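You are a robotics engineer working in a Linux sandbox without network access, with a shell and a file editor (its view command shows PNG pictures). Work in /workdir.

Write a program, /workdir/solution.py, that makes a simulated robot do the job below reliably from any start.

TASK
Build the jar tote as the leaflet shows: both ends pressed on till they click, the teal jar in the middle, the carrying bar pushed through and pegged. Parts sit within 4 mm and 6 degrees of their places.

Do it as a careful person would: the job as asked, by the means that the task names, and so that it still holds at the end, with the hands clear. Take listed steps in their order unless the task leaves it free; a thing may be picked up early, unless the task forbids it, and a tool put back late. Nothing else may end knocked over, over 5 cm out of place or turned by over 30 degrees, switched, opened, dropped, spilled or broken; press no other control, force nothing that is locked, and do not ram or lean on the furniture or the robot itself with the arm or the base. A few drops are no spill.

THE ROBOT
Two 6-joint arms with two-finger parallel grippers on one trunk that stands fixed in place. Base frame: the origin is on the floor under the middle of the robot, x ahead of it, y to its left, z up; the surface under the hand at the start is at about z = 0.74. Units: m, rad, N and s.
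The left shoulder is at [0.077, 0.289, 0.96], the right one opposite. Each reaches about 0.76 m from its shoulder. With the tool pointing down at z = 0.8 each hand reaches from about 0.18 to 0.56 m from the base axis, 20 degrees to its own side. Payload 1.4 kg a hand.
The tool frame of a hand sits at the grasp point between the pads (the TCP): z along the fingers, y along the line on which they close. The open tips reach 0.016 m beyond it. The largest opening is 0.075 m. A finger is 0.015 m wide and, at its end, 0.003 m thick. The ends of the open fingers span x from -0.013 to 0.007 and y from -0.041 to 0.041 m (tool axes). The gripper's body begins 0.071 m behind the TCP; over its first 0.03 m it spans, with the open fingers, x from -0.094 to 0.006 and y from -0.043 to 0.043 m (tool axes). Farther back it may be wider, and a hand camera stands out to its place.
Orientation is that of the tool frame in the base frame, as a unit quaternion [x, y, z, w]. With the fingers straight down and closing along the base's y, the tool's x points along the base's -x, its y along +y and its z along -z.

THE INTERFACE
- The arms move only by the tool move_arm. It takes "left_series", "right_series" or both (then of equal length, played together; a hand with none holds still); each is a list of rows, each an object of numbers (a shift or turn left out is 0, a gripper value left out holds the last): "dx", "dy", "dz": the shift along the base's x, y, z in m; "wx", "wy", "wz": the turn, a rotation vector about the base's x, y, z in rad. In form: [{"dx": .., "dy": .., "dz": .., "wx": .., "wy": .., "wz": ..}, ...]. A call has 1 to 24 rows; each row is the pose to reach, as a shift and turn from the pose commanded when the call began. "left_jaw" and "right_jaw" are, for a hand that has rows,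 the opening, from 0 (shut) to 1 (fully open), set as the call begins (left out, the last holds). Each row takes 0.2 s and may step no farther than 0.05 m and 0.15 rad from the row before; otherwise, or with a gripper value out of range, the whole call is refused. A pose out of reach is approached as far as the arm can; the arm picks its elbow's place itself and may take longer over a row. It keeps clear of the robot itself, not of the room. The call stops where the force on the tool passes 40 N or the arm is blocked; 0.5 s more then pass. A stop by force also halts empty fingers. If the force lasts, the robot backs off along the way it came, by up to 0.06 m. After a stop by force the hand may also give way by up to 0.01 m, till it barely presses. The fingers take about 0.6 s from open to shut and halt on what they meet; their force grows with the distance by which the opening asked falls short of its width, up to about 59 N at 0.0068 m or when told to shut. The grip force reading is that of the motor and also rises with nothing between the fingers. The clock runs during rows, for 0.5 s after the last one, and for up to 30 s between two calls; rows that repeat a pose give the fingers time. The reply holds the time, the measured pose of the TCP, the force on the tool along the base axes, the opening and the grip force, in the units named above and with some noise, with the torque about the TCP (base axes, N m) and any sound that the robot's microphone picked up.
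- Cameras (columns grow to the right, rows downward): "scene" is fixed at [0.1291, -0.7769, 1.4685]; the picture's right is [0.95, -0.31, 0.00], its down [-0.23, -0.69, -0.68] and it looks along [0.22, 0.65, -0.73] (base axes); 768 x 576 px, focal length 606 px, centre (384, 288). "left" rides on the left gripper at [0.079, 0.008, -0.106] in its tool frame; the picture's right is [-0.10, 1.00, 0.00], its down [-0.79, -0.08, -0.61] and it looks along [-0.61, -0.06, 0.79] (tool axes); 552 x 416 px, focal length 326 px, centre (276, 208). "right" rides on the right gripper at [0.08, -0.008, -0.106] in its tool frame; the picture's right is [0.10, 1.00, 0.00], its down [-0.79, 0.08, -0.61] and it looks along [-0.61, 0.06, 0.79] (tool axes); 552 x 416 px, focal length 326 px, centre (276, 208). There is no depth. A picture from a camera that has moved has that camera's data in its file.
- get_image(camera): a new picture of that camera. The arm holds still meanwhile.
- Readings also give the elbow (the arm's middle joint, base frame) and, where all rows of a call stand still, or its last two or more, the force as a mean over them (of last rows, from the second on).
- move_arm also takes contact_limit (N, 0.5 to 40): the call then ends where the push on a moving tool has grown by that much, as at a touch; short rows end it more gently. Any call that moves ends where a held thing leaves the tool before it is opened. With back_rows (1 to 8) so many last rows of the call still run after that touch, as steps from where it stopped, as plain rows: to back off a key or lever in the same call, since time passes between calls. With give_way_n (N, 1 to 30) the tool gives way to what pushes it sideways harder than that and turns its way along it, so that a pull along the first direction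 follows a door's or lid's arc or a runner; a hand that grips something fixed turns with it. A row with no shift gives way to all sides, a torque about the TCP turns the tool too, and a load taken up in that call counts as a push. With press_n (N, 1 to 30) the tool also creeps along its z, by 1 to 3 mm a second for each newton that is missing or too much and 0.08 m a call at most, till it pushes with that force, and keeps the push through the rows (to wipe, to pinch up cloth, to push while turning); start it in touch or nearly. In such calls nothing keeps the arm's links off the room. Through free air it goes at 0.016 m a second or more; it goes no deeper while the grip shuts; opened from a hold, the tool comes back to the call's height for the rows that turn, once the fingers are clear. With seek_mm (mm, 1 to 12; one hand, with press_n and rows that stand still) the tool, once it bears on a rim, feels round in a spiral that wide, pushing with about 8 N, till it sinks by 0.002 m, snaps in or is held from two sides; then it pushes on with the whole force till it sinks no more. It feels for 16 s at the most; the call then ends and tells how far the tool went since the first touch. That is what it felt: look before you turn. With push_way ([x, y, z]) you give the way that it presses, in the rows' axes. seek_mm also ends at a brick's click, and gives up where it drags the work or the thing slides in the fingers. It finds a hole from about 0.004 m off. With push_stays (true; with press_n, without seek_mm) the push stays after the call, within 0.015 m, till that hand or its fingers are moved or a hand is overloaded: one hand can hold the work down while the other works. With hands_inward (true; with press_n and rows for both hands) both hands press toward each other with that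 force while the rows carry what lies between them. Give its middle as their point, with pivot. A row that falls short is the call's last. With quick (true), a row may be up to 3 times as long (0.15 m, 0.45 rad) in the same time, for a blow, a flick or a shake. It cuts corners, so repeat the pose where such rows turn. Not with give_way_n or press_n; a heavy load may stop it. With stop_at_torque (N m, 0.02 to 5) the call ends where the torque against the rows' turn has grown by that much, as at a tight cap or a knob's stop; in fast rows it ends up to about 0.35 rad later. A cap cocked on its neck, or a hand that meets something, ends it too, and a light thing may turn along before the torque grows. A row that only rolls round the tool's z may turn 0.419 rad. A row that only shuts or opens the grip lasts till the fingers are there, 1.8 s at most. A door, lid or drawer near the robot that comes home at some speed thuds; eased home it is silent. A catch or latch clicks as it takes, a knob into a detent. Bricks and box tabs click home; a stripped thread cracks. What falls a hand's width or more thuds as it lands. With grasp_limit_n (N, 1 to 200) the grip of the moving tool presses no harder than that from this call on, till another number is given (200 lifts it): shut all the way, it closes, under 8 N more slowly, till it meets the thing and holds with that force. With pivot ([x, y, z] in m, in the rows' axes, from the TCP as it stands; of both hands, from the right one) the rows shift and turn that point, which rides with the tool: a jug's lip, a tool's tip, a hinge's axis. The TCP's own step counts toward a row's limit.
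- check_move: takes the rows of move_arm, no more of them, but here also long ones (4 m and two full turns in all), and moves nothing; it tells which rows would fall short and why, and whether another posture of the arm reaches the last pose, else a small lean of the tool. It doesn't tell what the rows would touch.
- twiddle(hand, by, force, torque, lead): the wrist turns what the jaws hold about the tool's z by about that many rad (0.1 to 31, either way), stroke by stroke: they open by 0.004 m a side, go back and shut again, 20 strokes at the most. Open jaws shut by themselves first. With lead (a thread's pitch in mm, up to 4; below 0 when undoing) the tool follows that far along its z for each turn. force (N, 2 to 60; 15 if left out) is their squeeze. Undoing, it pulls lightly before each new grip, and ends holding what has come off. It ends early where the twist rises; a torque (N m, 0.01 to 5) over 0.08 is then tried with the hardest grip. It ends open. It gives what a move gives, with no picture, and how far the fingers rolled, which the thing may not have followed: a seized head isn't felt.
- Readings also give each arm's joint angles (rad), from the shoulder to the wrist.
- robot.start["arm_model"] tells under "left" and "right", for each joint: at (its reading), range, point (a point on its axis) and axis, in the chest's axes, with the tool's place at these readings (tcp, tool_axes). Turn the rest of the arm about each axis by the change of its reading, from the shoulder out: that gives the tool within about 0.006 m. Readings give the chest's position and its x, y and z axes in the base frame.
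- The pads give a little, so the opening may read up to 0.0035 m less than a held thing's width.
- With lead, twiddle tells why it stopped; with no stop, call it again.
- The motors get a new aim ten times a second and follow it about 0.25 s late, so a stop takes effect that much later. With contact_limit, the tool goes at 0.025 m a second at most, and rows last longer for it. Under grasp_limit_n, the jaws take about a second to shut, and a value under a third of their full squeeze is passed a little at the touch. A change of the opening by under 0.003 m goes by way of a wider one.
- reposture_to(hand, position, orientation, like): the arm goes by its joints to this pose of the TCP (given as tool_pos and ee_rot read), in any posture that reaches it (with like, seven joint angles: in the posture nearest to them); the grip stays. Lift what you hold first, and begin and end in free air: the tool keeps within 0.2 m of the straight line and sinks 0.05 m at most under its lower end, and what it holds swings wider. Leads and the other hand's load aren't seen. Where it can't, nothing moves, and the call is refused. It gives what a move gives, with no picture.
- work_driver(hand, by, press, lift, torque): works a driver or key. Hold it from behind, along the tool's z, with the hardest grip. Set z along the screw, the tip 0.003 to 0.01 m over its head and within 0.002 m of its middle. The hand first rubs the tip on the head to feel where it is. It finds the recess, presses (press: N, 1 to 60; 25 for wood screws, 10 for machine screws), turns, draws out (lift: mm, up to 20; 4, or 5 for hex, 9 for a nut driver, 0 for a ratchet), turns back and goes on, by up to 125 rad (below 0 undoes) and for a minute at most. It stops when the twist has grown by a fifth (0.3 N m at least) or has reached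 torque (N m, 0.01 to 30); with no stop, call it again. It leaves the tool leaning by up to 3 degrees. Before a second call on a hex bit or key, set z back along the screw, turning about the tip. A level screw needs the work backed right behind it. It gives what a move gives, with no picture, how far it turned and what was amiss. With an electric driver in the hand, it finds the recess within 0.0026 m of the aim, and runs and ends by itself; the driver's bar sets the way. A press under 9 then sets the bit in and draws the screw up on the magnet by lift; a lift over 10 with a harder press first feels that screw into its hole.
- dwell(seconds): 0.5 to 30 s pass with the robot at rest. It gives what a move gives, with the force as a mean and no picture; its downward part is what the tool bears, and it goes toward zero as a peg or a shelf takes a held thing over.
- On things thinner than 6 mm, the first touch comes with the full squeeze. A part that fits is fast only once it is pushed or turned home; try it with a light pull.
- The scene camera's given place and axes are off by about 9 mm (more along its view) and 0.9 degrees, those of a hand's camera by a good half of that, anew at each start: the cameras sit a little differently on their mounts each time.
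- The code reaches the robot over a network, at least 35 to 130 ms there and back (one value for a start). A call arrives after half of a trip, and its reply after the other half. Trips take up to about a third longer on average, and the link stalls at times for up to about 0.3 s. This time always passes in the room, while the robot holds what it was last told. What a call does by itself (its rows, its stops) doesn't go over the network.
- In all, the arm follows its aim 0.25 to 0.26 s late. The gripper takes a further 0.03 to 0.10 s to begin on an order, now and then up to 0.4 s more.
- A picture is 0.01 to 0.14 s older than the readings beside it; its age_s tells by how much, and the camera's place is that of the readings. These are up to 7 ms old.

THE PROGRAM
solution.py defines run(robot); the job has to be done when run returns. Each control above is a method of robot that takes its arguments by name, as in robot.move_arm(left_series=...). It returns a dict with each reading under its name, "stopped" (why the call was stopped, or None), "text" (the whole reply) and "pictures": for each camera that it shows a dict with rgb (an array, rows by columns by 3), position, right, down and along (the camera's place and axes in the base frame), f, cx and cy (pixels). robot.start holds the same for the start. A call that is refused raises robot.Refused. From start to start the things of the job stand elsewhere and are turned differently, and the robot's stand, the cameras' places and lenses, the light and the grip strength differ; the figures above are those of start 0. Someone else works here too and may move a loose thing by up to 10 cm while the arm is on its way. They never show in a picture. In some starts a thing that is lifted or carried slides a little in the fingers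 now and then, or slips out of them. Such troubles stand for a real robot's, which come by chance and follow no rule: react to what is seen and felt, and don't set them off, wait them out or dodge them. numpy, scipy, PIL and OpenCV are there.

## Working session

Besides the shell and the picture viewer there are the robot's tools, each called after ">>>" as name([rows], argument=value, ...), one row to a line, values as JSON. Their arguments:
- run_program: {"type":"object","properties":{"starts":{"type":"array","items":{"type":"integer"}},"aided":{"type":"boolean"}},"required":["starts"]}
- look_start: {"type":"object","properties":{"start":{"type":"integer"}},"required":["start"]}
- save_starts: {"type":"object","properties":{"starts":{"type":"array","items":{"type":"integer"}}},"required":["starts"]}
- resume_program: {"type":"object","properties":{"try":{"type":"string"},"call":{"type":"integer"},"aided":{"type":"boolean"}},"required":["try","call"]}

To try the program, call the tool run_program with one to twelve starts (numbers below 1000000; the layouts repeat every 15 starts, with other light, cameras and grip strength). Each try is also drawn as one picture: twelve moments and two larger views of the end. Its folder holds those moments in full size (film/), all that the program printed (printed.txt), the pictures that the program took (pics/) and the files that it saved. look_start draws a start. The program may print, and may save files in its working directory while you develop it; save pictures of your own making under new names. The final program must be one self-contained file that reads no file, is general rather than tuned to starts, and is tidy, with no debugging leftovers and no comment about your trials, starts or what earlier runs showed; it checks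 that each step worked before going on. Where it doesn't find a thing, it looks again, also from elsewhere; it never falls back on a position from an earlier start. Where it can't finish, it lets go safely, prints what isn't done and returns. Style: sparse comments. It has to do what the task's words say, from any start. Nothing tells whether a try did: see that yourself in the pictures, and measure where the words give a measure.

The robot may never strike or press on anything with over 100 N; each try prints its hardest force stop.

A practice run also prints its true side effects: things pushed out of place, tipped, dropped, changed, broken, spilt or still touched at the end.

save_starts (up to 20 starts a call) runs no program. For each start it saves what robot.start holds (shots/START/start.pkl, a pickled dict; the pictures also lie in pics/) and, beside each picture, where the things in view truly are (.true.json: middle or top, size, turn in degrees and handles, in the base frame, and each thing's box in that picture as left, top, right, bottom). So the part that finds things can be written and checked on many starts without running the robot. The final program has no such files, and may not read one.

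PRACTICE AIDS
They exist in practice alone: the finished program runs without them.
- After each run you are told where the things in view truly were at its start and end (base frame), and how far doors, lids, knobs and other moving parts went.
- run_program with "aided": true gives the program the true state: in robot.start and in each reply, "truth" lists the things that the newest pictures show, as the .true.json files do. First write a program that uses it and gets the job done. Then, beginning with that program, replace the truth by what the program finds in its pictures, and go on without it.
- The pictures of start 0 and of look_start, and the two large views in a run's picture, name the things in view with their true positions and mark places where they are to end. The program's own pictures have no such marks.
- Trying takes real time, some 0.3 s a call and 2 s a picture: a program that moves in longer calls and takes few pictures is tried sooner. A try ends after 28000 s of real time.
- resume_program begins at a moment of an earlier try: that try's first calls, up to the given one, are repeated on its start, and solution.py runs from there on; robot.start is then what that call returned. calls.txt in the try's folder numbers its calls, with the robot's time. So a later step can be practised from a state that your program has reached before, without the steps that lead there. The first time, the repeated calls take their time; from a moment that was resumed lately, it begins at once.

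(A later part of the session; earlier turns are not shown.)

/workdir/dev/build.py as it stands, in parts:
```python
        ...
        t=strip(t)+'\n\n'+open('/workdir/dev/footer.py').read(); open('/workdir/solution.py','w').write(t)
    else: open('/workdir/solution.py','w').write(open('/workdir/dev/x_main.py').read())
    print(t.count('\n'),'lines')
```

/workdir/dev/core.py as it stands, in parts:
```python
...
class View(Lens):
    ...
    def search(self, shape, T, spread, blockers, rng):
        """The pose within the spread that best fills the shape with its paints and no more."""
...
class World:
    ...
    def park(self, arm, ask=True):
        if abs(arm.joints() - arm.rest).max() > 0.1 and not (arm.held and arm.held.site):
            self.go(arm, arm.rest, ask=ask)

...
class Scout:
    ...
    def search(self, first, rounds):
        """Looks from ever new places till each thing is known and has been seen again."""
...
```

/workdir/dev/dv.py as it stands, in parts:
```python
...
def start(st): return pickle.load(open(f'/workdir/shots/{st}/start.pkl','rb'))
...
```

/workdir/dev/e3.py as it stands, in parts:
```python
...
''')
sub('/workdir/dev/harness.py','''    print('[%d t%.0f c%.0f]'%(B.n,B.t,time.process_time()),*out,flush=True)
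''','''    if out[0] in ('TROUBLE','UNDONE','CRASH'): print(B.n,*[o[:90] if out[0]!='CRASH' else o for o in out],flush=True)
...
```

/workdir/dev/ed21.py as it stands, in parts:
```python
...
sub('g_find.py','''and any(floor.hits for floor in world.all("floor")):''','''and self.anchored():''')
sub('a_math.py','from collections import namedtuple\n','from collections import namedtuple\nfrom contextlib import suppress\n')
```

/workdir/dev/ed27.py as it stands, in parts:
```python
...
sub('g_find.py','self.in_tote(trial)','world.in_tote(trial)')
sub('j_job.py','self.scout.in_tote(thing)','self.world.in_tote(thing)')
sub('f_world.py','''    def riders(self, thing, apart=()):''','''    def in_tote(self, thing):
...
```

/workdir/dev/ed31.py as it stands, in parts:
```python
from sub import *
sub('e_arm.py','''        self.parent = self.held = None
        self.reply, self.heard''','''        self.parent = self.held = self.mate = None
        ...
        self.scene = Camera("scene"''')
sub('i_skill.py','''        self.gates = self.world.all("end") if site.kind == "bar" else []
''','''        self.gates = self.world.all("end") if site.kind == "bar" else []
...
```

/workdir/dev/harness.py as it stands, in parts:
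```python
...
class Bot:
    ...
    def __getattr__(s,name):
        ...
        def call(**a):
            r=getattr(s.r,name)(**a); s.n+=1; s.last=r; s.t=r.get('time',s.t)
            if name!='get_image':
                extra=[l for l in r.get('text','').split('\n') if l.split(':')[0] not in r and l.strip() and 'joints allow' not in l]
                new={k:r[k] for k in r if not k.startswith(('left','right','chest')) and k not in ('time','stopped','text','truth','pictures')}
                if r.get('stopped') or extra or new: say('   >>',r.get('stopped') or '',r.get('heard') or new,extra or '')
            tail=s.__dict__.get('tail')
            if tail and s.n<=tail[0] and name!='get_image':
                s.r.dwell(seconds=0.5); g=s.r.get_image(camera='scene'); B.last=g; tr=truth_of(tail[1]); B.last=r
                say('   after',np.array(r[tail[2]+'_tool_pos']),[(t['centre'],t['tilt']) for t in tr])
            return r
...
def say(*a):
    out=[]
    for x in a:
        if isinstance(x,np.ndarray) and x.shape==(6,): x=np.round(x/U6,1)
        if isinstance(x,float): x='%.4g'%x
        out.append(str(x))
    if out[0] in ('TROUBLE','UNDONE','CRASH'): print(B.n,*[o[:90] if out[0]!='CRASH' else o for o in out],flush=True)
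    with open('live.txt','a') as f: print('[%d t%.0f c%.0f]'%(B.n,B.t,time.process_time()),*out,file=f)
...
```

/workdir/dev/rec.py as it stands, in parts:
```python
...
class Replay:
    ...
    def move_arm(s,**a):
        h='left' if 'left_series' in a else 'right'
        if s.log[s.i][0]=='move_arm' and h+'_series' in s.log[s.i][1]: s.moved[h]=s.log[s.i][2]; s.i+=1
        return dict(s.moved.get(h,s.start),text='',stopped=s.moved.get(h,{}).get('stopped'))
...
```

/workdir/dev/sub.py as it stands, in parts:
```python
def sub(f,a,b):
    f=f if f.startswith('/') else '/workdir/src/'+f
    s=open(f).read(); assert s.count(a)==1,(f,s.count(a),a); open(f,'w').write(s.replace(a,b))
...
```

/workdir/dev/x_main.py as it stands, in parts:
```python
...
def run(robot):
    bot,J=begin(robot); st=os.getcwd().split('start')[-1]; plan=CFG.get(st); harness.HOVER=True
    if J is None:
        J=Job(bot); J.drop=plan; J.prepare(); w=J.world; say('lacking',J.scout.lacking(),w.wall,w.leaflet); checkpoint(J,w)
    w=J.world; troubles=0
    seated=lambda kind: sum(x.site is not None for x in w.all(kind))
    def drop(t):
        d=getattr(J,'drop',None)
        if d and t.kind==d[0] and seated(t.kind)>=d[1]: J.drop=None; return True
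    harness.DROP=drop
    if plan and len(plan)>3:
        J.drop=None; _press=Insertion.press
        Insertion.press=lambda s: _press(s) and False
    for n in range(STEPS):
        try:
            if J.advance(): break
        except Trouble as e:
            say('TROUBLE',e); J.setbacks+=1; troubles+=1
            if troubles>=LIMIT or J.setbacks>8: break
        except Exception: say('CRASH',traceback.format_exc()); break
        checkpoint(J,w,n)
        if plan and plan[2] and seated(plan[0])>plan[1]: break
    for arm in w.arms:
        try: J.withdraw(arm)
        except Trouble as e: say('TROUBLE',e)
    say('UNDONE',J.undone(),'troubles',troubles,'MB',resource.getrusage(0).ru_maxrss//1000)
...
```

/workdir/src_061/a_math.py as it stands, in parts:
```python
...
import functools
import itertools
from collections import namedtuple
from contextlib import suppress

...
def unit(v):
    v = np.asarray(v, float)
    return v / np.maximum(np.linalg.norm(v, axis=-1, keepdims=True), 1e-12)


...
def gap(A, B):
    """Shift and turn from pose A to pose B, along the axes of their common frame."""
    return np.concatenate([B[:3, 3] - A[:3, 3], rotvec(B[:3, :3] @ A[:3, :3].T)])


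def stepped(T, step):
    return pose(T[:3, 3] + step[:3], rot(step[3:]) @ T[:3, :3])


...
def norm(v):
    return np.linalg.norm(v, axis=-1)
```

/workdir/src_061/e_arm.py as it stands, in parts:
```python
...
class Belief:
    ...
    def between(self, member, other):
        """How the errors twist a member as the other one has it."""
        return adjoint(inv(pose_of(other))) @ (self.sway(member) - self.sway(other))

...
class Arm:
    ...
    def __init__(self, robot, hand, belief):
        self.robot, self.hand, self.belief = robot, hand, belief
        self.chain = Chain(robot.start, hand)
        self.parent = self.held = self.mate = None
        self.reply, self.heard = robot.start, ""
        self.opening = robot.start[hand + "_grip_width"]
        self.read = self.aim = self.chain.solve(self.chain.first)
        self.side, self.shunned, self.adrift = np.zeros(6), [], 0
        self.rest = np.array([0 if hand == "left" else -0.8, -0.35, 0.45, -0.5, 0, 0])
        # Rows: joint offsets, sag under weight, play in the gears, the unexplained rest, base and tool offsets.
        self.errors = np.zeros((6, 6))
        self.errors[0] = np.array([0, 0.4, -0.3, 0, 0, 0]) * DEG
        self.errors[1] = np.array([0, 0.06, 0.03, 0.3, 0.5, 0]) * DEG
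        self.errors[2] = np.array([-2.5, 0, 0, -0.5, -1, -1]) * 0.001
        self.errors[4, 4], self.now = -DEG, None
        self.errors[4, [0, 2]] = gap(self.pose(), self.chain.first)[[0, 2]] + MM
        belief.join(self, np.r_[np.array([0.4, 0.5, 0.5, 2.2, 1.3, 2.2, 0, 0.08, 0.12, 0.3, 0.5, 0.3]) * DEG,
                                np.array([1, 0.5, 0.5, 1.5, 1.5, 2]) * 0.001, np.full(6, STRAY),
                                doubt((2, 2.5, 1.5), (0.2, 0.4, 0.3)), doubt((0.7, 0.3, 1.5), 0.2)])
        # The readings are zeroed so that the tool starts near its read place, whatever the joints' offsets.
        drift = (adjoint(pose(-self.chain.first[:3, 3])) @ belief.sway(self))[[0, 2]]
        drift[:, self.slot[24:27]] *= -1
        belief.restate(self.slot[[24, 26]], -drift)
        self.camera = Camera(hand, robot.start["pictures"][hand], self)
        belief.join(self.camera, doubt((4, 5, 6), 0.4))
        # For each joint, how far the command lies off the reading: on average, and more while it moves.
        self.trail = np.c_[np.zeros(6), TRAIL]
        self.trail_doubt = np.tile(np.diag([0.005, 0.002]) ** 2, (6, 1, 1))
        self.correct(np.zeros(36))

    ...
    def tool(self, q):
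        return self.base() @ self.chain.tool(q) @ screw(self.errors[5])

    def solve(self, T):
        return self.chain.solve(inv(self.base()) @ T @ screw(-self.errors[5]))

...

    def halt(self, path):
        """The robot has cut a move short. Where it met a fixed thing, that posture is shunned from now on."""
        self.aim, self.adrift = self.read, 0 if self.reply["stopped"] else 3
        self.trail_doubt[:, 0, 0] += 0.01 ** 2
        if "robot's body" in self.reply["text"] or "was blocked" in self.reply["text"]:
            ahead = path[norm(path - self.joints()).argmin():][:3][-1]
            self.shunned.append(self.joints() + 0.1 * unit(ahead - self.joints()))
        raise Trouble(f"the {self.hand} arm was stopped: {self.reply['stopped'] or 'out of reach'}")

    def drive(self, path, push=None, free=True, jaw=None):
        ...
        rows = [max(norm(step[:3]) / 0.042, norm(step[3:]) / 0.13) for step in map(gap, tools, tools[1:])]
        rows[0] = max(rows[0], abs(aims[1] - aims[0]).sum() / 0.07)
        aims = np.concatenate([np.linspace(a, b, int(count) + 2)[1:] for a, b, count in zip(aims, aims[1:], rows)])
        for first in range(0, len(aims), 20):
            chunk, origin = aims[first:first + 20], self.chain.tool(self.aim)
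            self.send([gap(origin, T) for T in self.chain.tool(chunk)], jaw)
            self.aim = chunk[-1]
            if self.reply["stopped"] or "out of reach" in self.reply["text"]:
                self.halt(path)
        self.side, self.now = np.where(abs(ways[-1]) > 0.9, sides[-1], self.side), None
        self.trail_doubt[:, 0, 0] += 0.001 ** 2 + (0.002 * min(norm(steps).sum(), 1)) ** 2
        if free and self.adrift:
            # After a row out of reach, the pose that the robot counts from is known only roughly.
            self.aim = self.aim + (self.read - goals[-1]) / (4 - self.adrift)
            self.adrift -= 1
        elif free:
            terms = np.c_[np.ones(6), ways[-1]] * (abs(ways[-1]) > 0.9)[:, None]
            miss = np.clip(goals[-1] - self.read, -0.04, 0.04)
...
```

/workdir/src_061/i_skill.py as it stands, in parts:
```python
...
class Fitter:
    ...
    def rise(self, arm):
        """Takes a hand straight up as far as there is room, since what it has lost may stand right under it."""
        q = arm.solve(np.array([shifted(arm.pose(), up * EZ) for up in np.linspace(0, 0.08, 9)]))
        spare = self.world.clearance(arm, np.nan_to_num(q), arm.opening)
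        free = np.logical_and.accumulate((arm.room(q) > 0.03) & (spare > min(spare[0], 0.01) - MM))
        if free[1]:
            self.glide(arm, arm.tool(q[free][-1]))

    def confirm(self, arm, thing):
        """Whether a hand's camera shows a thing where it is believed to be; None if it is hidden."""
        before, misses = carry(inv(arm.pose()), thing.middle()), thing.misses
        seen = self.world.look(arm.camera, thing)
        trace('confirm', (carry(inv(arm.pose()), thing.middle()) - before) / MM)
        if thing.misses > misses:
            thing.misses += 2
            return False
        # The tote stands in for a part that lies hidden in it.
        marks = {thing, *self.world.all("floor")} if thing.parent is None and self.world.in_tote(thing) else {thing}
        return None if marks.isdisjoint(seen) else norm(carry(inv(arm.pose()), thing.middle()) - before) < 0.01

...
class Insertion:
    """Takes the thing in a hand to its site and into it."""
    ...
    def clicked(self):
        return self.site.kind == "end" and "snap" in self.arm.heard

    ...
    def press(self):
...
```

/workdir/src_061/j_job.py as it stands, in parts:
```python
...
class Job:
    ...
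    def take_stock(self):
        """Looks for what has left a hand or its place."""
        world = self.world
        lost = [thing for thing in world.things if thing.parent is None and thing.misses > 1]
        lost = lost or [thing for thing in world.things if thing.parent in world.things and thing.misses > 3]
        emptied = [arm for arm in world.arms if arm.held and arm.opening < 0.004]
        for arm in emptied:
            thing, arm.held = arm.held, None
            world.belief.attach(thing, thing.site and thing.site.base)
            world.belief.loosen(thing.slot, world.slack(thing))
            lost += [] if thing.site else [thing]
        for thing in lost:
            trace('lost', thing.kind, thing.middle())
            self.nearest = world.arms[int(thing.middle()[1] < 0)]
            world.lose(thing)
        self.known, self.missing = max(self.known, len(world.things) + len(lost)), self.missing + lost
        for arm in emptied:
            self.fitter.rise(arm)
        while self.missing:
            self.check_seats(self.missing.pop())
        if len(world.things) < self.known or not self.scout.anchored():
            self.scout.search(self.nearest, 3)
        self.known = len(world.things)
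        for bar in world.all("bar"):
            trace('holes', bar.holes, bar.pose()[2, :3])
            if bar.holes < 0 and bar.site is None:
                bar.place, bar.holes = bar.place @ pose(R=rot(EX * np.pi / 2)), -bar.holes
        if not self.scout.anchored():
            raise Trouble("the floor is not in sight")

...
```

>>> resume_program(try="063_start430", call=53)

```text
start 430: the program ran to its end; ended at 105 s after 0 calls; force stops 0; side effects: tt end0 is still touched; picture: runs/066_start430/film.png
truly, at the start (base frame, m): tote floor middle [0.422, -0.079, 0.751], turned -91.0 degrees; turned peg middle [0.296, -0.146, 0.766], turned 76.0 degrees; turned peg middle [0.299, -0.476, 0.766], turned -126.0 degrees; side slat middle [0.552, -0.05, 0.754], turned 93.0 degrees; side slat middle [0.616, -0.087, 0.754], turned -95.0 degrees; side slat middle [0.287, 0.134, 0.754], turned -93.0 degrees; side slat middle [0.354, 0.225, 0.754], turned -87.0 degrees; painted jar middle [0.57, -0.322, 0.77], turned 25.0 degrees; painted jar middle [0.34, -0.313, 0.77], turned 63.0 degrees; painted jar middle [0.452, -0.367, 0.77], turned -31.0 degrees; carrying bar middle [0.505, -0.246, 0.748], turned 1.0 degrees; tote end middle [0.524, 0.238, 0.833], turned -62.0 degrees; tote end middle [0.557, 0.176, 0.833], turned -62.0 degrees; slotted stand middle [0.54, 0.207, 0.758], turned -62.0 degrees; peg block middle [0.345, -0.405, 0.754], turned -90.0 degrees
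truly, at the end (base frame, m): tote floor middle [0.422, -0.08, 0.751], turned -91.0 degrees; turned peg middle [0.296, -0.146, 0.766], turned 76.0 degrees; turned peg middle [0.299, -0.476, 0.766], turned -126.0 degrees; side slat middle [0.552, -0.05, 0.754], turned 93.0 degrees; side slat middle [0.616, -0.087, 0.754], turned -95.0 degrees; side slat middle [0.287, 0.134, 0.754], turned -93.0 degrees; side slat middle [0.354, 0.225, 0.754], turned -87.0 degrees; painted jar middle [0.57, -0.322, 0.77], turned 25.0 degrees; painted jar middle [0.34, -0.313, 0.77], turned 63.0 degrees; painted jar middle [0.452, -0.367, 0.77], turned -31.0 degrees; carrying bar middle [0.505, -0.246, 0.748], turned 1.0 degrees; tote end middle [0.421, -0.195, 0.846], turned -90.0 degrees; tote end middle [0.556, 0.176, 0.833], turned -62.0 degrees; peg block middle [0.345, -0.405, 0.754], turned -90.0 degrees; slotted stand middle [0.54, 0.207, 0.758], turned -62.0 degrees; leaflet middle [0.775, -0.042, 0.873], turned -90.0 degrees
[0.4226, -0.1874, 0.9079] [-4.6, 6.9, 11.4] chest axes: [[1.0, 0.0, 0.0002], [0.0, 1.0, -0.0001], [-0.0002, 0.0001, 1.0]]
```

```bash
cd /workdir; cp final_061.py solution.py
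```

```text
(no output)
```

```bash
cd /workdir; cat > solution.py <<'E'
def run(robot):
    print([l for l in robot.start["text"].split("\n") if "reach" in l])
    r = robot.move_arm(left_series=[{"dz": 0.01 * k} for k in range(1, 7)])
    print(robot.start["left_tool_pos"], r["left_tool_pos"], r.get("heard"))
E
```

```text
(no output)
```

>>> resume_program(try="063_start430", call=53)

```text
start 430: the program ran to its end; ended at 106 s after 1 calls; force stops 0; side effects: tt end0 is still touched; picture: runs/067_start430/film.png
truly, at the start (base frame, m): tote floor middle [0.422, -0.079, 0.751], turned -91.0 degrees; turned peg middle [0.296, -0.146, 0.766], turned 76.0 degrees; turned peg middle [0.299, -0.476, 0.766], turned -126.0 degrees; side slat middle [0.552, -0.05, 0.754], turned 93.0 degrees; side slat middle [0.616, -0.087, 0.754], turned -95.0 degrees; side slat middle [0.287, 0.134, 0.754], turned -93.0 degrees; side slat middle [0.354, 0.225, 0.754], turned -87.0 degrees; painted jar middle [0.57, -0.322, 0.77], turned 25.0 degrees; painted jar middle [0.34, -0.313, 0.77], turned 63.0 degrees; painted jar middle [0.452, -0.367, 0.77], turned -31.0 degrees; carrying bar middle [0.505, -0.246, 0.748], turned 1.0 degrees; tote end middle [0.524, 0.238, 0.833], turned -62.0 degrees; tote end middle [0.557, 0.176, 0.833], turned -62.0 degrees; slotted stand middle [0.54, 0.207, 0.758], turned -62.0 degrees; peg block middle [0.345, -0.405, 0.754], turned -90.0 degrees
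truly, at the end (base frame, m): tote floor middle [0.406, -0.05, 0.763], turned -90.0 degrees; turned peg middle [0.296, -0.146, 0.766], turned 76.0 degrees; turned peg middle [0.299, -0.476, 0.766], turned -126.0 degrees; side slat middle [0.552, -0.05, 0.754], turned 93.0 degrees; side slat middle [0.616, -0.087, 0.754], turned -95.0 degrees; side slat middle [0.287, 0.134, 0.754], turned -93.0 degrees; painted jar middle [0.57, -0.322, 0.77], turned 25.0 degrees; painted jar middle [0.34, -0.313, 0.77], turned 63.0 degrees; painted jar middle [0.452, -0.367, 0.77], turned -31.0 degrees; carrying bar middle [0.505, -0.246, 0.748], turned 1.0 degrees; tote end middle [0.409, -0.171, 0.841], turned -90.0 degrees; tote end middle [0.556, 0.176, 0.833], turned -62.0 degrees; peg block middle [0.345, -0.405, 0.754], turned -90.0 degrees; slotted stand middle [0.54, 0.207, 0.758], turned -62.0 degrees; leaflet middle [0.775, -0.042, 0.873], turned -90.0 degrees
['left hand out of reach, approached as far as the arm can: row 2 (row 2: the arm would meet the other arm; short by 0.006 m and 0.017 rad)']
[0.4226, -0.1874, 0.9079] [0.4126, -0.1684, 0.9072] snap
```

```bash
cd /workdir; cp final_061.py solution.py
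```

```text
(no output)
```

```bash
cd /workdir/dev; . ./env.sh; cat > ed33.py <<'E'
from sub import *
sub('a_math.py','import itertools\n','import itertools\nimport re\n')
sub('e_arm.py','self.side, self.shunned, self.adrift = np.zeros(6), [], 0','self.side, self.shunned, self.adrift, self.hemmed = np.zeros(6), [], 0, False')
between('e_arm.py','    def halt(self, path):','            ahead = path[','''    def short_of(self, aims):
        """The command after one of these rows fell short; against a thing it may still lie far beyond the reading."""
        short = re.search(r"\\(row (\\d+):.*?short by ([\\d.]+) m and ([\\d.]+) rad", self.reply["text"])
        if self.reply["stopped"] or not short:
            return self.read
        asked = self.chain.tool(aims[int(short[1]) - 1])
        back = gap(asked, self.chain.tool(self.read)).reshape(2, 3)
        back = unit(back) * np.minimum(norm(back), [float(short[2]), float(short[3])])[:, None]
        aim = self.chain.solve(stepped(asked, back.ravel()))
        return self.read if np.isnan(aim).any() else aim

    def halt(self, path, aim):
        """The robot has cut a move short. Where it met a fixed thing, that posture is shunned from now on."""
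        text = self.reply["text"]
        self.aim, self.adrift, self.hemmed = aim, 0 if self.reply["stopped"] else 3, "the other arm" in text
        self.trail_doubt[:, 0, 0] += 0.01 ** 2
        if "robot's body" in text or "was blocked" in text:
''')
sub('e_arm.py','                self.halt(path)\n','                self.halt(path, self.read if free else self.short_of(chunk))\n')
sub('i_skill.py','''    def confirm(self, arm, thing):''','''    def make_room(self):
        """Where the robot has kept an arm from meeting the other, that other one gives way."""
        for arm in self.world.arms:
            asked, arm.mate.hemmed = arm.mate.hemmed, False
            if asked and not (arm.held and arm.held.site):
                with suppress(Trouble):
                    self.rise(arm)
                with suppress(Trouble):
                    self.world.park(arm, ask=False)

    def confirm(self, arm, thing):''')
sub('j_job.py','''        for arm in emptied:
            self.fitter.rise(arm)
''','''        self.fitter.make_room()
        for arm in emptied:
            self.fitter.rise(arm)
''')
sub('/workdir/dev/x_main.py','''        Insertion.press=lambda s: _press(s) and False
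''','''        def press(s):
            s.clicked=lambda: False
            try: _press(s)
            finally: del s.clicked
            return s.clicked() and plan[3]==1
        Insertion.press=press
''')
sub('/workdir/dev/harness.py',"                if r.get('stopped') or extra or new:","                if 'out of reach' in r['text']: say('   >> SHORT',[l for l in r['text'].split('\\n') if 'out of reach' in l])\n                elif r.get('stopped') or extra or new:")
E
python ed33.py; echo '{"430":["end",1,1,1],"415":["end",1,1,1],"400":["end",1,1,2],"421":["end",1,1,1],"429":["end",1,1,2],"422":["end",1,1,1]}' > plan.json; python build.py
```

```text
2817 lines
```

>>> run_program(starts=[430,415,400], aided=true)

```text
start 430: the program ran to its end; ended at 161 s after 91 calls; force stops 0; side effects: none; picture: runs/068_start430/film.png
truly, at the start (base frame, m): tote floor middle [0.422, -0.079, 0.751], turned -91.0 degrees; turned peg middle [0.296, -0.146, 0.766], turned 76.0 degrees; turned peg middle [0.299, -0.476, 0.766], turned -126.0 degrees; side slat middle [0.552, -0.05, 0.754], turned 93.0 degrees; side slat middle [0.616, -0.087, 0.754], turned -95.0 degrees; side slat middle [0.287, 0.134, 0.754], turned -93.0 degrees; side slat middle [0.354, 0.225, 0.754], turned -87.0 degrees; painted jar middle [0.57, -0.322, 0.77], turned 25.0 degrees; painted jar middle [0.34, -0.313, 0.77], turned 63.0 degrees; painted jar middle [0.452, -0.367, 0.77], turned -31.0 degrees; carrying bar middle [0.505, -0.246, 0.748], turned 1.0 degrees; tote end middle [0.524, 0.238, 0.833], turned -62.0 degrees; tote end middle [0.557, 0.176, 0.833], turned -62.0 degrees; slotted stand middle [0.54, 0.207, 0.758], turned -62.0 degrees; peg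 block middle [0.345, -0.405, 0.754], turned -90.0 degrees
truly, at the end (base frame, m): tote floor middle [0.421, -0.079, 0.751], turned -90.0 degrees; turned peg middle [0.296, -0.146, 0.766], turned 76.0 degrees; turned peg middle [0.299, -0.476, 0.766], turned -126.0 degrees; side slat middle [0.552, -0.05, 0.754], turned 93.0 degrees; side slat middle [0.616, -0.087, 0.754], turned -95.0 degrees; side slat middle [0.287, 0.134, 0.754], turned -93.0 degrees; side slat middle [0.354, 0.225, 0.754], turned -87.0 degrees; painted jar middle [0.57, -0.322, 0.77], turned 25.0 degrees; painted jar middle [0.34, -0.313, 0.77], turned 63.0 degrees; painted jar middle [0.452, -0.367, 0.77], turned -31.0 degrees; carrying bar middle [0.505, -0.246, 0.748], turned 1.0 degrees; tote end middle [0.42, -0.194, 0.838], turned -90.0 degrees; tote end middle [0.422, 0.036, 0.838], turned -90.0 degrees; peg block middle [0.345, -0.405, 0.754], turned -90.0 degrees; small pink t-shirt middle [0.422, -0.606, 0.766]; slotted stand middle [0.539, 0.208, 0.758], turned -62.0 degrees
91 UNDONE ['lower slat', 'lower slat', 'upper slat', 'upper slat', 'jar', 'teal jar', 'jar', "bar's  troubles 0 MB 155

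start 415: the program ran to its end; ended at 164 s after 95 calls; force stops 0; side effects: none; picture: runs/068_start415/film.png
truly, at the start (base frame, m): tote floor middle [0.422, -0.079, 0.751], turned -91.0 degrees; turned peg middle [0.296, -0.146, 0.766], turned 76.0 degrees; turned peg middle [0.299, -0.476, 0.766], turned -126.0 degrees; side slat middle [0.552, -0.05, 0.754], turned 93.0 degrees; side slat middle [0.616, -0.087, 0.754], turned -95.0 degrees; side slat middle [0.287, 0.134, 0.754], turned -93.0 degrees; side slat middle [0.354, 0.225, 0.754], turned -87.0 degrees; painted jar middle [0.57, -0.322, 0.77], turned 25.0 degrees; painted jar middle [0.34, -0.313, 0.77], turned 63.0 degrees; painted jar middle [0.452, -0.367, 0.77], turned -31.0 degrees; carrying bar middle [0.505, -0.246, 0.748], turned 1.0 degrees; tote end middle [0.524, 0.238, 0.833], turned -62.0 degrees; tote end middle [0.557, 0.176, 0.833], turned -62.0 degrees; slotted stand middle [0.54, 0.207, 0.758], turned -62.0 degrees; peg block middle [0.345, -0.405, 0.754], turned -90.0 degrees
truly, at the end (base frame, m): tote floor middle [0.422, -0.08, 0.751], turned -91.0 degrees; turned peg middle [0.296, -0.146, 0.766], turned 76.0 degrees; turned peg middle [0.299, -0.476, 0.766], turned -126.0 degrees; side slat middle [0.552, -0.05, 0.754], turned 93.0 degrees; side slat middle [0.616, -0.087, 0.754], turned -95.0 degrees; side slat middle [0.287, 0.134, 0.754], turned -93.0 degrees; side slat middle [0.354, 0.225, 0.754], turned -87.0 degrees; painted jar middle [0.57, -0.322, 0.77], turned 25.0 degrees; painted jar middle [0.34, -0.313, 0.77], turned 63.0 degrees; painted jar middle [0.452, -0.367, 0.77], turned -31.0 degrees; carrying bar middle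 [0.505, -0.246, 0.748], turned 1.0 degrees; tote end middle [0.421, -0.195, 0.838], turned -91.0 degrees; tote end middle [0.423, 0.035, 0.838], turned -91.0 degrees; peg block middle [0.345, -0.405, 0.754], turned -90.0 degrees; small pink t-shirt middle [0.422, -0.606, 0.766]; slotted stand middle [0.539, 0.208, 0.758], turned -62.0 degrees
95 UNDONE ['lower slat', 'lower slat', 'upper slat', 'upper slat', 'jar', 'teal jar', 'jar', "bar's  troubles 0 MB 157

start 400: the program ran to its end; ended at 194 s after 104 calls; force stops 0; side effects: none; picture: runs/068_start400/film.png
truly, at the start (base frame, m): tote floor middle [0.422, -0.079, 0.751], turned -91.0 degrees; turned peg middle [0.296, -0.146, 0.766], turned 76.0 degrees; turned peg middle [0.299, -0.476, 0.766], turned -126.0 degrees; side slat middle [0.552, -0.05, 0.754], turned 93.0 degrees; side slat middle [0.616, -0.087, 0.754], turned -95.0 degrees; side slat middle [0.287, 0.134, 0.754], turned -93.0 degrees; side slat middle [0.354, 0.225, 0.754], turned -87.0 degrees; painted jar middle [0.57, -0.322, 0.77], turned 25.0 degrees; painted jar middle [0.34, -0.313, 0.77], turned 63.0 degrees; painted jar middle [0.452, -0.367, 0.77], turned -31.0 degrees; carrying bar middle [0.505, -0.246, 0.748], turned 1.0 degrees; tote end middle [0.524, 0.238, 0.833], turned -62.0 degrees; tote end middle [0.557, 0.176, 0.833], turned -62.0 degrees; peg block middle [0.345, -0.405, 0.754], turned -90.0 degrees; slotted stand middle [0.54, 0.207, 0.758], turned -62.0 degrees; small pink t-shirt middle [0.422, -0.606, 0.766]
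truly, at the end (base frame, m): tote floor middle [0.419, -0.08, 0.751], turned -91.0 degrees; turned peg middle [0.296, -0.146, 0.766], turned 76.0 degrees; turned peg middle [0.299, -0.476, 0.766], turned -126.0 degrees; side slat middle [0.552, -0.05, 0.754], turned 93.0 degrees; side slat middle [0.616, -0.087, 0.754], turned -95.0 degrees; side slat middle [0.287, 0.134, 0.754], turned -93.0 degrees; side slat middle [0.354, 0.225, 0.754], turned -87.0 degrees; painted jar middle [0.57, -0.322, 0.77], turned 25.0 degrees; painted jar middle [0.34, -0.313, 0.77], turned 63.0 degrees; painted jar middle [0.452, -0.367, 0.77], turned -31.0 degrees; carrying bar middle [0.505, -0.246, 0.748], turned 1.0 degrees; tote end middle [0.418, -0.195, 0.838], turned -91.0 degrees; tote end middle [0.421, 0.035, 0.838], turned -91.0 degrees; peg block middle [0.345, -0.405, 0.754], turned -90.0 degrees; small pink t-shirt middle [0.422, -0.606, 0.766]; slotted stand middle [0.539, 0.208, 0.758], turned -62.0 degrees
104 UNDONE ['lower slat', 'lower slat', 'upper slat', 'upper slat', 'jar', 'teal jar', 'jar', "bar's  troubles 0 MB 156
```

```bash
cd /workdir; cp final_061.py solution.py; for f in runs/068_start*/live.txt; do echo $f; grep -B3 -A16 SHORT $f | cut -c1-170 | head -44; done
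```

```text
runs/068_start400/live.txt
runs/068_start415/live.txt
runs/068_start430/live.txt
```

```bash
cd /workdir; ls; cmp solution.py final_061.py && echo same; diff -r src src_061; ls runs | tail -30
```

```text
dev
final_037.py
final_045.py
final_053.py
final_061.py
pics
runs
shots
solution.py
src
src_029
src_031
src_033
src_034
src_036
src_037
src_045
src_052
src_053
src_061
start0
same
diff -r src/a_math.py src_061/a_math.py
4d3
< import re
diff -r src/e_arm.py src_061/e_arm.py
146c146
<         self.side, self.shunned, self.adrift, self.hemmed = np.zeros(6), [], 0, False
---
>         self.side, self.shunned, self.adrift = np.zeros(6), [], 0
265,276c265
<     def short_of(self, aims):
<         """The command after one of these rows fell short; against a thing it may still lie far beyond the reading."""
<         short = re.search(r"\(row (\d+):.*?short by ([\d.]+) m and ([\d.]+) rad", self.reply["text"])
<         if self.reply["stopped"] or not short:
<             return self.read
<         asked = self.chain.tool(aims[int(short[1]) - 1])
<         back = gap(asked, self.chain.tool(self.read)).reshape(2, 3)
<         back = unit(back) * np.minimum(norm(back), [float(short[2]), float(short[3])])[:, None]
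<         aim = self.chain.solve(stepped(asked, back.ravel()))
<         return self.read if np.isnan(aim).any() else aim
< 
<     def halt(self, path, aim):
---
>     def halt(self, path):
278,279c267
<         text = self.reply["text"]
<         self.aim, self.adrift, self.hemmed = aim, 0 if self.reply["stopped"] else 3, "the other arm" in text
---
>         self.aim, self.adrift = self.read, 0 if self.reply["stopped"] else 3
281c269
<         if "robot's body" in text or "was blocked" in text:
---
>         if "robot's body" in self.reply["text"] or "was blocked" in self.reply["text"]:
311c299
<                 self.halt(path, self.read if free else self.short_of(chunk))
---
>                 self.halt(path)
diff -r src/i_skill.py src_061/i_skill.py
23,32d22
<     def make_room(self):
<         """Where the robot has kept an arm from meeting the other, that other one gives way."""
<         for arm in self.world.arms:
<             asked, arm.mate.hemmed = arm.mate.hemmed, False
<             if asked and not (arm.held and arm.held.site):
<                 with suppress(Trouble):
<                     self.rise(arm)
<                 with suppress(Trouble):
<                     self.world.park(arm, ask=False)
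< 
diff -r src/j_job.py src_061/j_job.py
156d155
<         self.fitter.make_room()
061_start420
061_start421
061_start422
061_start423
061_start424
061_start425
061_start426
061_start427
061_start428
061_start429
062_start421
063_start430
063_start431
063_start432
063_start433
063_start434
063_start435
063_start436
063_start437
063_start438
063_start439
063_start440
063_start441
064_start430
065_start430
066_start430
067_start430
068_start400
068_start415
068_start430
```

```bash
cd /workdir; cat src/e_arm.py
```

```text
# ---------------------------------------------------------------- what is believed, and how surely

def doubt(shift, turn):
    """Six standard deviations from millimetres and degrees."""
    return np.r_[np.broadcast_to(shift, 3) * MM, np.broadcast_to(turn, 3) * DEG]


def pose_of(member):
    """None stands for the table, whose frame is the base frame."""
    return np.eye(4) if member is None else member.pose()


class Belief:
    """One Kalman filter over the errors of both arms, their cameras and all things."""

    def __init__(self):
        self.P = np.zeros((0, 0))
        self.members = []

    def join(self, member, sigma):
        member.slot = np.arange(len(sigma)) + len(self.P)
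        self.P = np.pad(self.P, (0, len(sigma)))
        self.members.append(member)
        self.loosen(member.slot, sigma)

    def leave(self, member):
        self.members.remove(member)
        self.P = np.delete(np.delete(self.P, member.slot, 0), member.slot, 1)
        for each in self.members:
            each.slot = each.slot - len(member.slot) * (each.slot > member.slot[0])

    def loosen(self, slot, sigma, keep=1.0):
        self.P[slot] *= keep
        self.P[:, slot] *= keep
        root = np.diag(sigma) if np.ndim(sigma) == 1 else sigma
        self.P[np.ix_(slot, slot)] += root @ root.T

    def sway(self, member):
        """How the errors twist a member about the base origin."""
        H = np.zeros((6, len(self.P)))
        while member is not None:
            H[:, member.slot] += member.sway()
            member = member.parent
        return H

    def between(self, member, other):
        """How the errors twist a member as the other one has it."""
        return adjoint(inv(pose_of(other))) @ (self.sway(member) - self.sway(other))

    def spread(self, member, other):
        H = self.between(member, other)
        return H @ self.P @ H.T

    def learn(self, member, other, seen, information, pull=0):
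        """Takes in that the member lies at the pose seen from the other, or off it as pull says."""
        total = np.zeros(len(self.P))
        for _ in range(3):
            H = self.between(member, other)
            miss = unscrew(seen @ inv(member.pose()) @ pose_of(other))
            gain = self.P @ H.T @ np.linalg.inv(np.eye(6) + information @ H @ self.P @ H.T)
            step = gain @ (information @ (miss + H @ total) + pull) - total
            total += step
            for each in self.members:
                each.correct(step[each.slot])
            if abs(step).max() < 0.004:
                break
        self.P -= gain @ information @ H @ self.P
        self.P = (self.P + self.P.T) / 2

    def attach(self, thing, parent):
        twist, T = self.sway(thing) - self.sway(parent), thing.pose()
        thing.parent, thing.place = parent, inv(pose_of(parent)) @ T
        self.restate(thing.slot, np.linalg.solve(thing.sway(), twist))

    def restate(self, slot, rows):
        change = np.eye(len(self.P))
        change[slot] = rows
        self.P = change @ self.P @ change.T


class Thing:
    """A body whose place is given in its parent: the table (None), a hand or another thing."""

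    def __init__(self, kind, shape, place, parent=None):
        self.kind, self.shape, self.place, self.parent = kind, shape, place, parent
        self.hits = self.misses = self.clearest = self.holes = 0
        self.site, self.askew = None, False

    def pose(self):
        return self.place if self.parent is None else self.parent.pose() @ self.place

    def middle(self):
        return carry(self.pose(), self.shape.middle)

    def sway(self):
        frame = pose(carry(self.place, self.shape.middle))
        return adjoint(frame if self.parent is None else self.parent.pose() @ frame)

    def correct(self, step):
        if step.any():
            self.place = shifted(turned(self.place, step[3:], carry(self.place, self.shape.middle)), step[:3])


class Camera:
    def __init__(self, name, picture, arm=None):
        self.name, self.parent, self.lens = name, arm, Lens(picture)
        self.given = self.place = camera_pose(picture) if arm is None else inv(arm.chain.first) @ camera_pose(picture)
        self.table = table_tone(picture)

    def pose(self):
        return self.place if self.parent is None else self.parent.pose() @ self.place

    def sway(self):
        return adjoint(self.pose())

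    def correct(self, step):
        self.place = self.place @ screw(step)


# ---------------------------------------------------------------- the arms

ROW = ("dx", "dy", "dz", "wx", "wy", "wz")
WIDEST = 0.075
PAD = np.array([-1, 0, 8]) * MM
STIFFNESS = np.array([80, 80, 80, 10, 10, 10])
TRAIL = np.array([5, 3, 4.5, 5.5, 5.5, 5.5]) * 0.001
TRAIL_BY_WEIGHT = np.array([0, 1.2, 1, 3.5, 10, 0]) * 0.001
PLAY = 0.003
FINEST = 0.0008
ARM_BALLS = 16
STRAY = 0.002
# About how far each joint moves the hand, in metres a radian.
LEVERS = np.array([0.4, 0.4, 0.35, 0.22, 0.2, 0.15])


class Arm:
    """Moves in true joint angles, which differ from the readings by errors that the belief learns."""

    def __init__(self, robot, hand, belief):
        self.robot, self.hand, self.belief = robot, hand, belief
        self.chain = Chain(robot.start, hand)
        self.parent = self.held = self.mate = None
        self.reply, self.heard = robot.start, ""
        self.opening = robot.start[hand + "_grip_width"]
        self.read = self.aim = self.chain.solve(self.chain.first)
        self.side, self.shunned, self.adrift, self.hemmed = np.zeros(6), [], 0, False
        self.rest = np.array([0 if hand == "left" else -0.8, -0.35, 0.45, -0.5, 0, 0])
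        # Rows: joint offsets, sag under weight, play in the gears, the unexplained rest, base and tool offsets.
        self.errors = np.zeros((6, 6))
        self.errors[0] = np.array([0, 0.4, -0.3, 0, 0, 0]) * DEG
        self.errors[1] = np.array([0, 0.06, 0.03, 0.3, 0.5, 0]) * DEG
        self.errors[2] = np.array([-2.5, 0, 0, -0.5, -1, -1]) * 0.001
        self.errors[4, 4], self.now = -DEG, None
        self.errors[4, [0, 2]] = gap(self.pose(), self.chain.first)[[0, 2]] + MM
        belief.join(self, np.r_[np.array([0.4, 0.5, 0.5, 2.2, 1.3, 2.2, 0, 0.08, 0.12, 0.3, 0.5, 0.3]) * DEG,
                                np.array([1, 0.5, 0.5, 1.5, 1.5, 2]) * 0.001, np.full(6, STRAY),
                                doubt((2, 2.5, 1.5), (0.2, 0.4, 0.3)), doubt((0.7, 0.3, 1.5), 0.2)])
        # The readings are zeroed so that the tool starts near its read place, whatever the joints' offsets.
        drift = (adjoint(pose(-self.chain.first[:3, 3])) @ belief.sway(self))[[0, 2]]
        drift[:, self.slot[24:27]] *= -1
        belief.restate(self.slot[[24, 26]], -drift)
        self.camera = Camera(hand, robot.start["pictures"][hand], self)
        belief.join(self.camera, doubt((4, 5, 6), 0.4))
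        # For each joint, how far the command lies off the reading: on average, and more while it moves.
        self.trail = np.c_[np.zeros(6), TRAIL]
        self.trail_doubt = np.tile(np.diag([0.005, 0.002]) ** 2, (6, 1, 1))
        self.correct(np.zeros(36))

    def correct(self, step):
        self.errors = self.errors + step.reshape(6, 6)
        self.now = None

    def factors(self, read, side):
        return np.stack(np.broadcast_arrays(1, self.chain.weight(read), side, 1), -2)

    def state(self):
        if self.now is None:
            factors = self.factors(self.read, self.side)
            q = self.read + (factors * self.errors[:4]).sum(0)
            self.now = q, self.tool(q), factors
        return self.now

    def joints(self):
        return self.state()[0]

    def pose(self):
        return self.state()[1]

    def base(self):
        foot = pose(self.chain.points[0])
        return foot @ screw(self.errors[4]) @ inv(foot)

    def tool(self, q):
        return self.base() @ self.chain.tool(q) @ screw(self.errors[5])

    def solve(self, T):
        return self.chain.solve(inv(self.base()) @ T @ screw(-self.errors[5]))

    def bend(self, q):
        fore = self.chain.points[3] - self.chain.points[2]
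        return q[..., 2] + np.arctan2(fore[0], fore[2])

    def room(self, q):
        """How far, in rad, the joints stay from their limits and the elbow from straight."""
        read = q - self.errors[0]
        room = np.minimum(np.minimum(read - self.chain.low, self.chain.high - read).min(-1), (self.bend(q) - 0.2) / 2)
        return np.nan_to_num(np.minimum(room, 1.4 - abs(q[..., 4])), nan=-1)

    def sway(self):
        q, T, factors = self.state()
        twists = adjoint(self.base()) @ self.chain.twists(q)
        return np.hstack([twists * row for row in factors] + [adjoint(pose(self.chain.points[0])), adjoint(T)])

    def balls(self, q, opening):
        """Balls that fill the arm and then the hand, at each of the joint angles q."""
        frames, p = self.base() @ self.chain.links(q), self.chain.points
        hand = hand_balls(round(opening / MM))
        parts = [(frames[:, 1], np.linspace(p[1], p[2], 6), 0.052),
                 (frames[:, 2], np.linspace(p[2] + 0.055 * EZ, p[3], 6), 0.038),
                 (frames[:, 3], p[4] + np.array([(0.05, 0, 0.01), (0.07, 0, 0.01), (0, 0, 0), (0, 0, 0.045)]), 0.037),
                 (frames[:, 5] @ self.chain.home @ screw(self.errors[5]), hand[:, :3], hand[:, 3])]
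        found = []
        for T, centres, radius in parts:
            centres = centres @ T[:, :3, :3].transpose(0, 2, 1) + T[:, None, :3, 3]
            found.append(np.dstack([centres, np.broadcast_to(radius, centres.shape[:2])]))
        return np.concatenate(found, 1)

    def note(self, T):
        read = self.chain.solve(T)
        if np.isnan(read).any():
            return
        change = read - self.read
        keep = np.exp(-norm(change) / 0.5)
        self.belief.loosen(self.slot[18:24], np.full(6, STRAY * np.sqrt(1 - keep ** 2)), keep)
        self.errors[3] *= keep
        self.side = np.clip(self.side + change / PLAY, -1, 1)
        self.read, self.now = read, None

    def hear(self, reply, moved):
        """Takes in a reply. After a stop the robot counts from the reading, also for a still hand that caused it."""
        self.reply, self.opening = reply, reply[self.hand + "_grip_width"]
        self.heard += str(reply.get("heard") or "")
        if moved or f"({self.hand} hand)" in (reply["stopped"] or ""):
            self.note(pose(reply[self.hand + "_tool_pos"], Rotation.from_quat(reply[self.hand + "_ee_rot"]).as_matrix()))
            self.aim = self.read if reply["stopped"] else self.aim

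    def send(self, rows, jaw=None, **options):
        options[self.hand + "_series"] = [dict(zip(ROW, map(float, row))) for row in rows]
        if jaw is not None:
            options[self.hand + "_jaw"] = float(np.clip(jaw / WIDEST, 0, 1))
        try:
            reply = self.robot.move_arm(**options)
        except self.robot.Refused as refusal:
            raise Trouble(f"the {self.hand} arm refused a move: {refusal}") from None
        self.hear(reply, True)
        self.mate.hear(reply, False)

    def grip(self, opening, **options):
        self.send(np.zeros((5, 6)), opening, **options)

    def leading(self, goals, ways):
        """The command that brings the joints to these readings when they come the given ways."""
        return goals + self.trail[:, 0] + (self.trail[:, 1] + TRAIL_BY_WEIGHT * abs(self.chain.weight(goals))) * ways

    def short_of(self, aims):
        """The command after one of these rows fell short; against a thing it may still lie far beyond the reading."""
        short = re.search(r"\(row (\d+):.*?short by ([\d.]+) m and ([\d.]+) rad", self.reply["text"])
        if self.reply["stopped"] or not short:
            return self.read
        asked = self.chain.tool(aims[int(short[1]) - 1])
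        back = gap(asked, self.chain.tool(self.read)).reshape(2, 3)
        back = unit(back) * np.minimum(norm(back), [float(short[2]), float(short[3])])[:, None]
        aim = self.chain.solve(stepped(asked, back.ravel()))
        return self.read if np.isnan(aim).any() else aim

    def halt(self, path, aim):
        """The robot has cut a move short. Where it met a fixed thing, that posture is shunned from now on."""
        text = self.reply["text"]
        self.aim, self.adrift, self.hemmed = aim, 0 if self.reply["stopped"] else 3, "the other arm" in text
        self.trail_doubt[:, 0, 0] += 0.01 ** 2
        if "robot's body" in text or "was blocked" in text:
            ahead = path[norm(path - self.joints()).argmin():][:3][-1]
            self.shunned.append(self.joints() + 0.1 * unit(ahead - self.joints()))
        raise Trouble(f"the {self.hand} arm was stopped: {self.reply['stopped'] or 'out of reach'}")

    def drive(self, path, push=None, free=True, jaw=None):
        """Follows true joint angles, one set a row, leading each joint by what its friction takes.

        push holds for each row a force and torque, about the base origin, that the tool is to exert.
        """
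        if self.room(path).min() < min(self.room(self.joints()), 0) - 0.15 or self.bend(path[-1]) < 0.15:
            raise Trouble(f"out of the {self.hand} arm's reach")
        steps = np.diff(path, axis=0, prepend=self.joints()[None])
        ways = np.array(list(itertools.accumulate(steps / FINEST, lambda a, b: np.clip(a + b, -1, 1),
                                                  initial=np.zeros(6)))[1:])
        sides = np.where(abs(ways) > 0.9, ways, self.side)
        goals = path - (self.factors(path - self.errors[0], sides) * self.errors[:4]).sum(-2)
        aims = self.leading(goals, ways)
        if push is not None:
            aims += np.einsum("nij,ni->nj", self.chain.twists(path), push) / STIFFNESS
        aims = np.r_[self.aim[None], aims]
        tools = self.chain.tool(aims)
        rows = [max(norm(step[:3]) / 0.042, norm(step[3:]) / 0.13) for step in map(gap, tools, tools[1:])]
        rows[0] = max(rows[0], abs(aims[1] - aims[0]).sum() / 0.07)
        aims = np.concatenate([np.linspace(a, b, int(count) + 2)[1:] for a, b, count in zip(aims, aims[1:], rows)])
        for first in range(0, len(aims), 20):
            chunk, origin = aims[first:first + 20], self.chain.tool(self.aim)
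            self.send([gap(origin, T) for T in self.chain.tool(chunk)], jaw)
            self.aim = chunk[-1]
            if self.reply["stopped"] or "out of reach" in self.reply["text"]:
                self.halt(path, self.read if free else self.short_of(chunk))
        self.side, self.now = np.where(abs(ways[-1]) > 0.9, sides[-1], self.side), None
        self.trail_doubt[:, 0, 0] += 0.001 ** 2 + (0.002 * min(norm(steps).sum(), 1)) ** 2
        if free and self.adrift:
            # After a row out of reach, the pose that the robot counts from is known only roughly.
            self.aim = self.aim + (self.read - goals[-1]) / (4 - self.adrift)
            self.adrift -= 1
        elif free:
            terms = np.c_[np.ones(6), ways[-1]] * (abs(ways[-1]) > 0.9)[:, None]
            miss = np.clip(goals[-1] - self.read, -0.04, 0.04)
            lever = np.einsum("jab,jb->ja", self.trail_doubt, terms)
            gain = lever / ((lever * terms).sum(1, keepdims=True) + 0.004 ** 2)
            self.trail = np.clip(self.trail + gain * miss[:, None], -0.04, 0.04)
            self.trail_doubt -= gain[:, :, None] * lever[:, None]

    def line(self, start, goal, pace=0.03, last=0.002):
        """Joint angles along a straight joint move, eased at both ends; pace is in metres a row."""
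        step = gap(self.tool(start), self.tool(goal))
        length = max(norm(step[:3]), 0.3 * norm(step[3:]), 0.35 * abs(goal - start).max(), 1e-6)
        marks, stride = [length], last
        while marks[-1] > stride:
            marks.append(marks[-1] - stride)
            stride = min(1.7 * stride, pace, max(marks[-1] / 2, min(0.012, pace)))
        return start + np.outer(marks[::-1], goal - start) / length

    def follow(self, way, jaw=None):
        legs = [self.line(a, b, last=0.008) for a, b in zip(way[:-2], way[1:-1])] + [self.line(*way[-2:])]
        self.drive(np.concatenate(legs), jaw=jaw)

    def straight(self, start, goal, pace=0.01, last=0.001):
        """Joint angles along a straight move of the tool."""
        first, second = self.solve(start), self.solve(goal)
        if np.isnan([first, second]).any():
            raise Trouble(f"out of the {self.hand} arm's reach")
        shares = (self.line(first, second, pace, last) - first) @ (second - first) / max(norm(second - first) ** 2, 1e-18)
        return self.solve(np.array([stepped(start, share * gap(start, goal)) for share in shares]))
```

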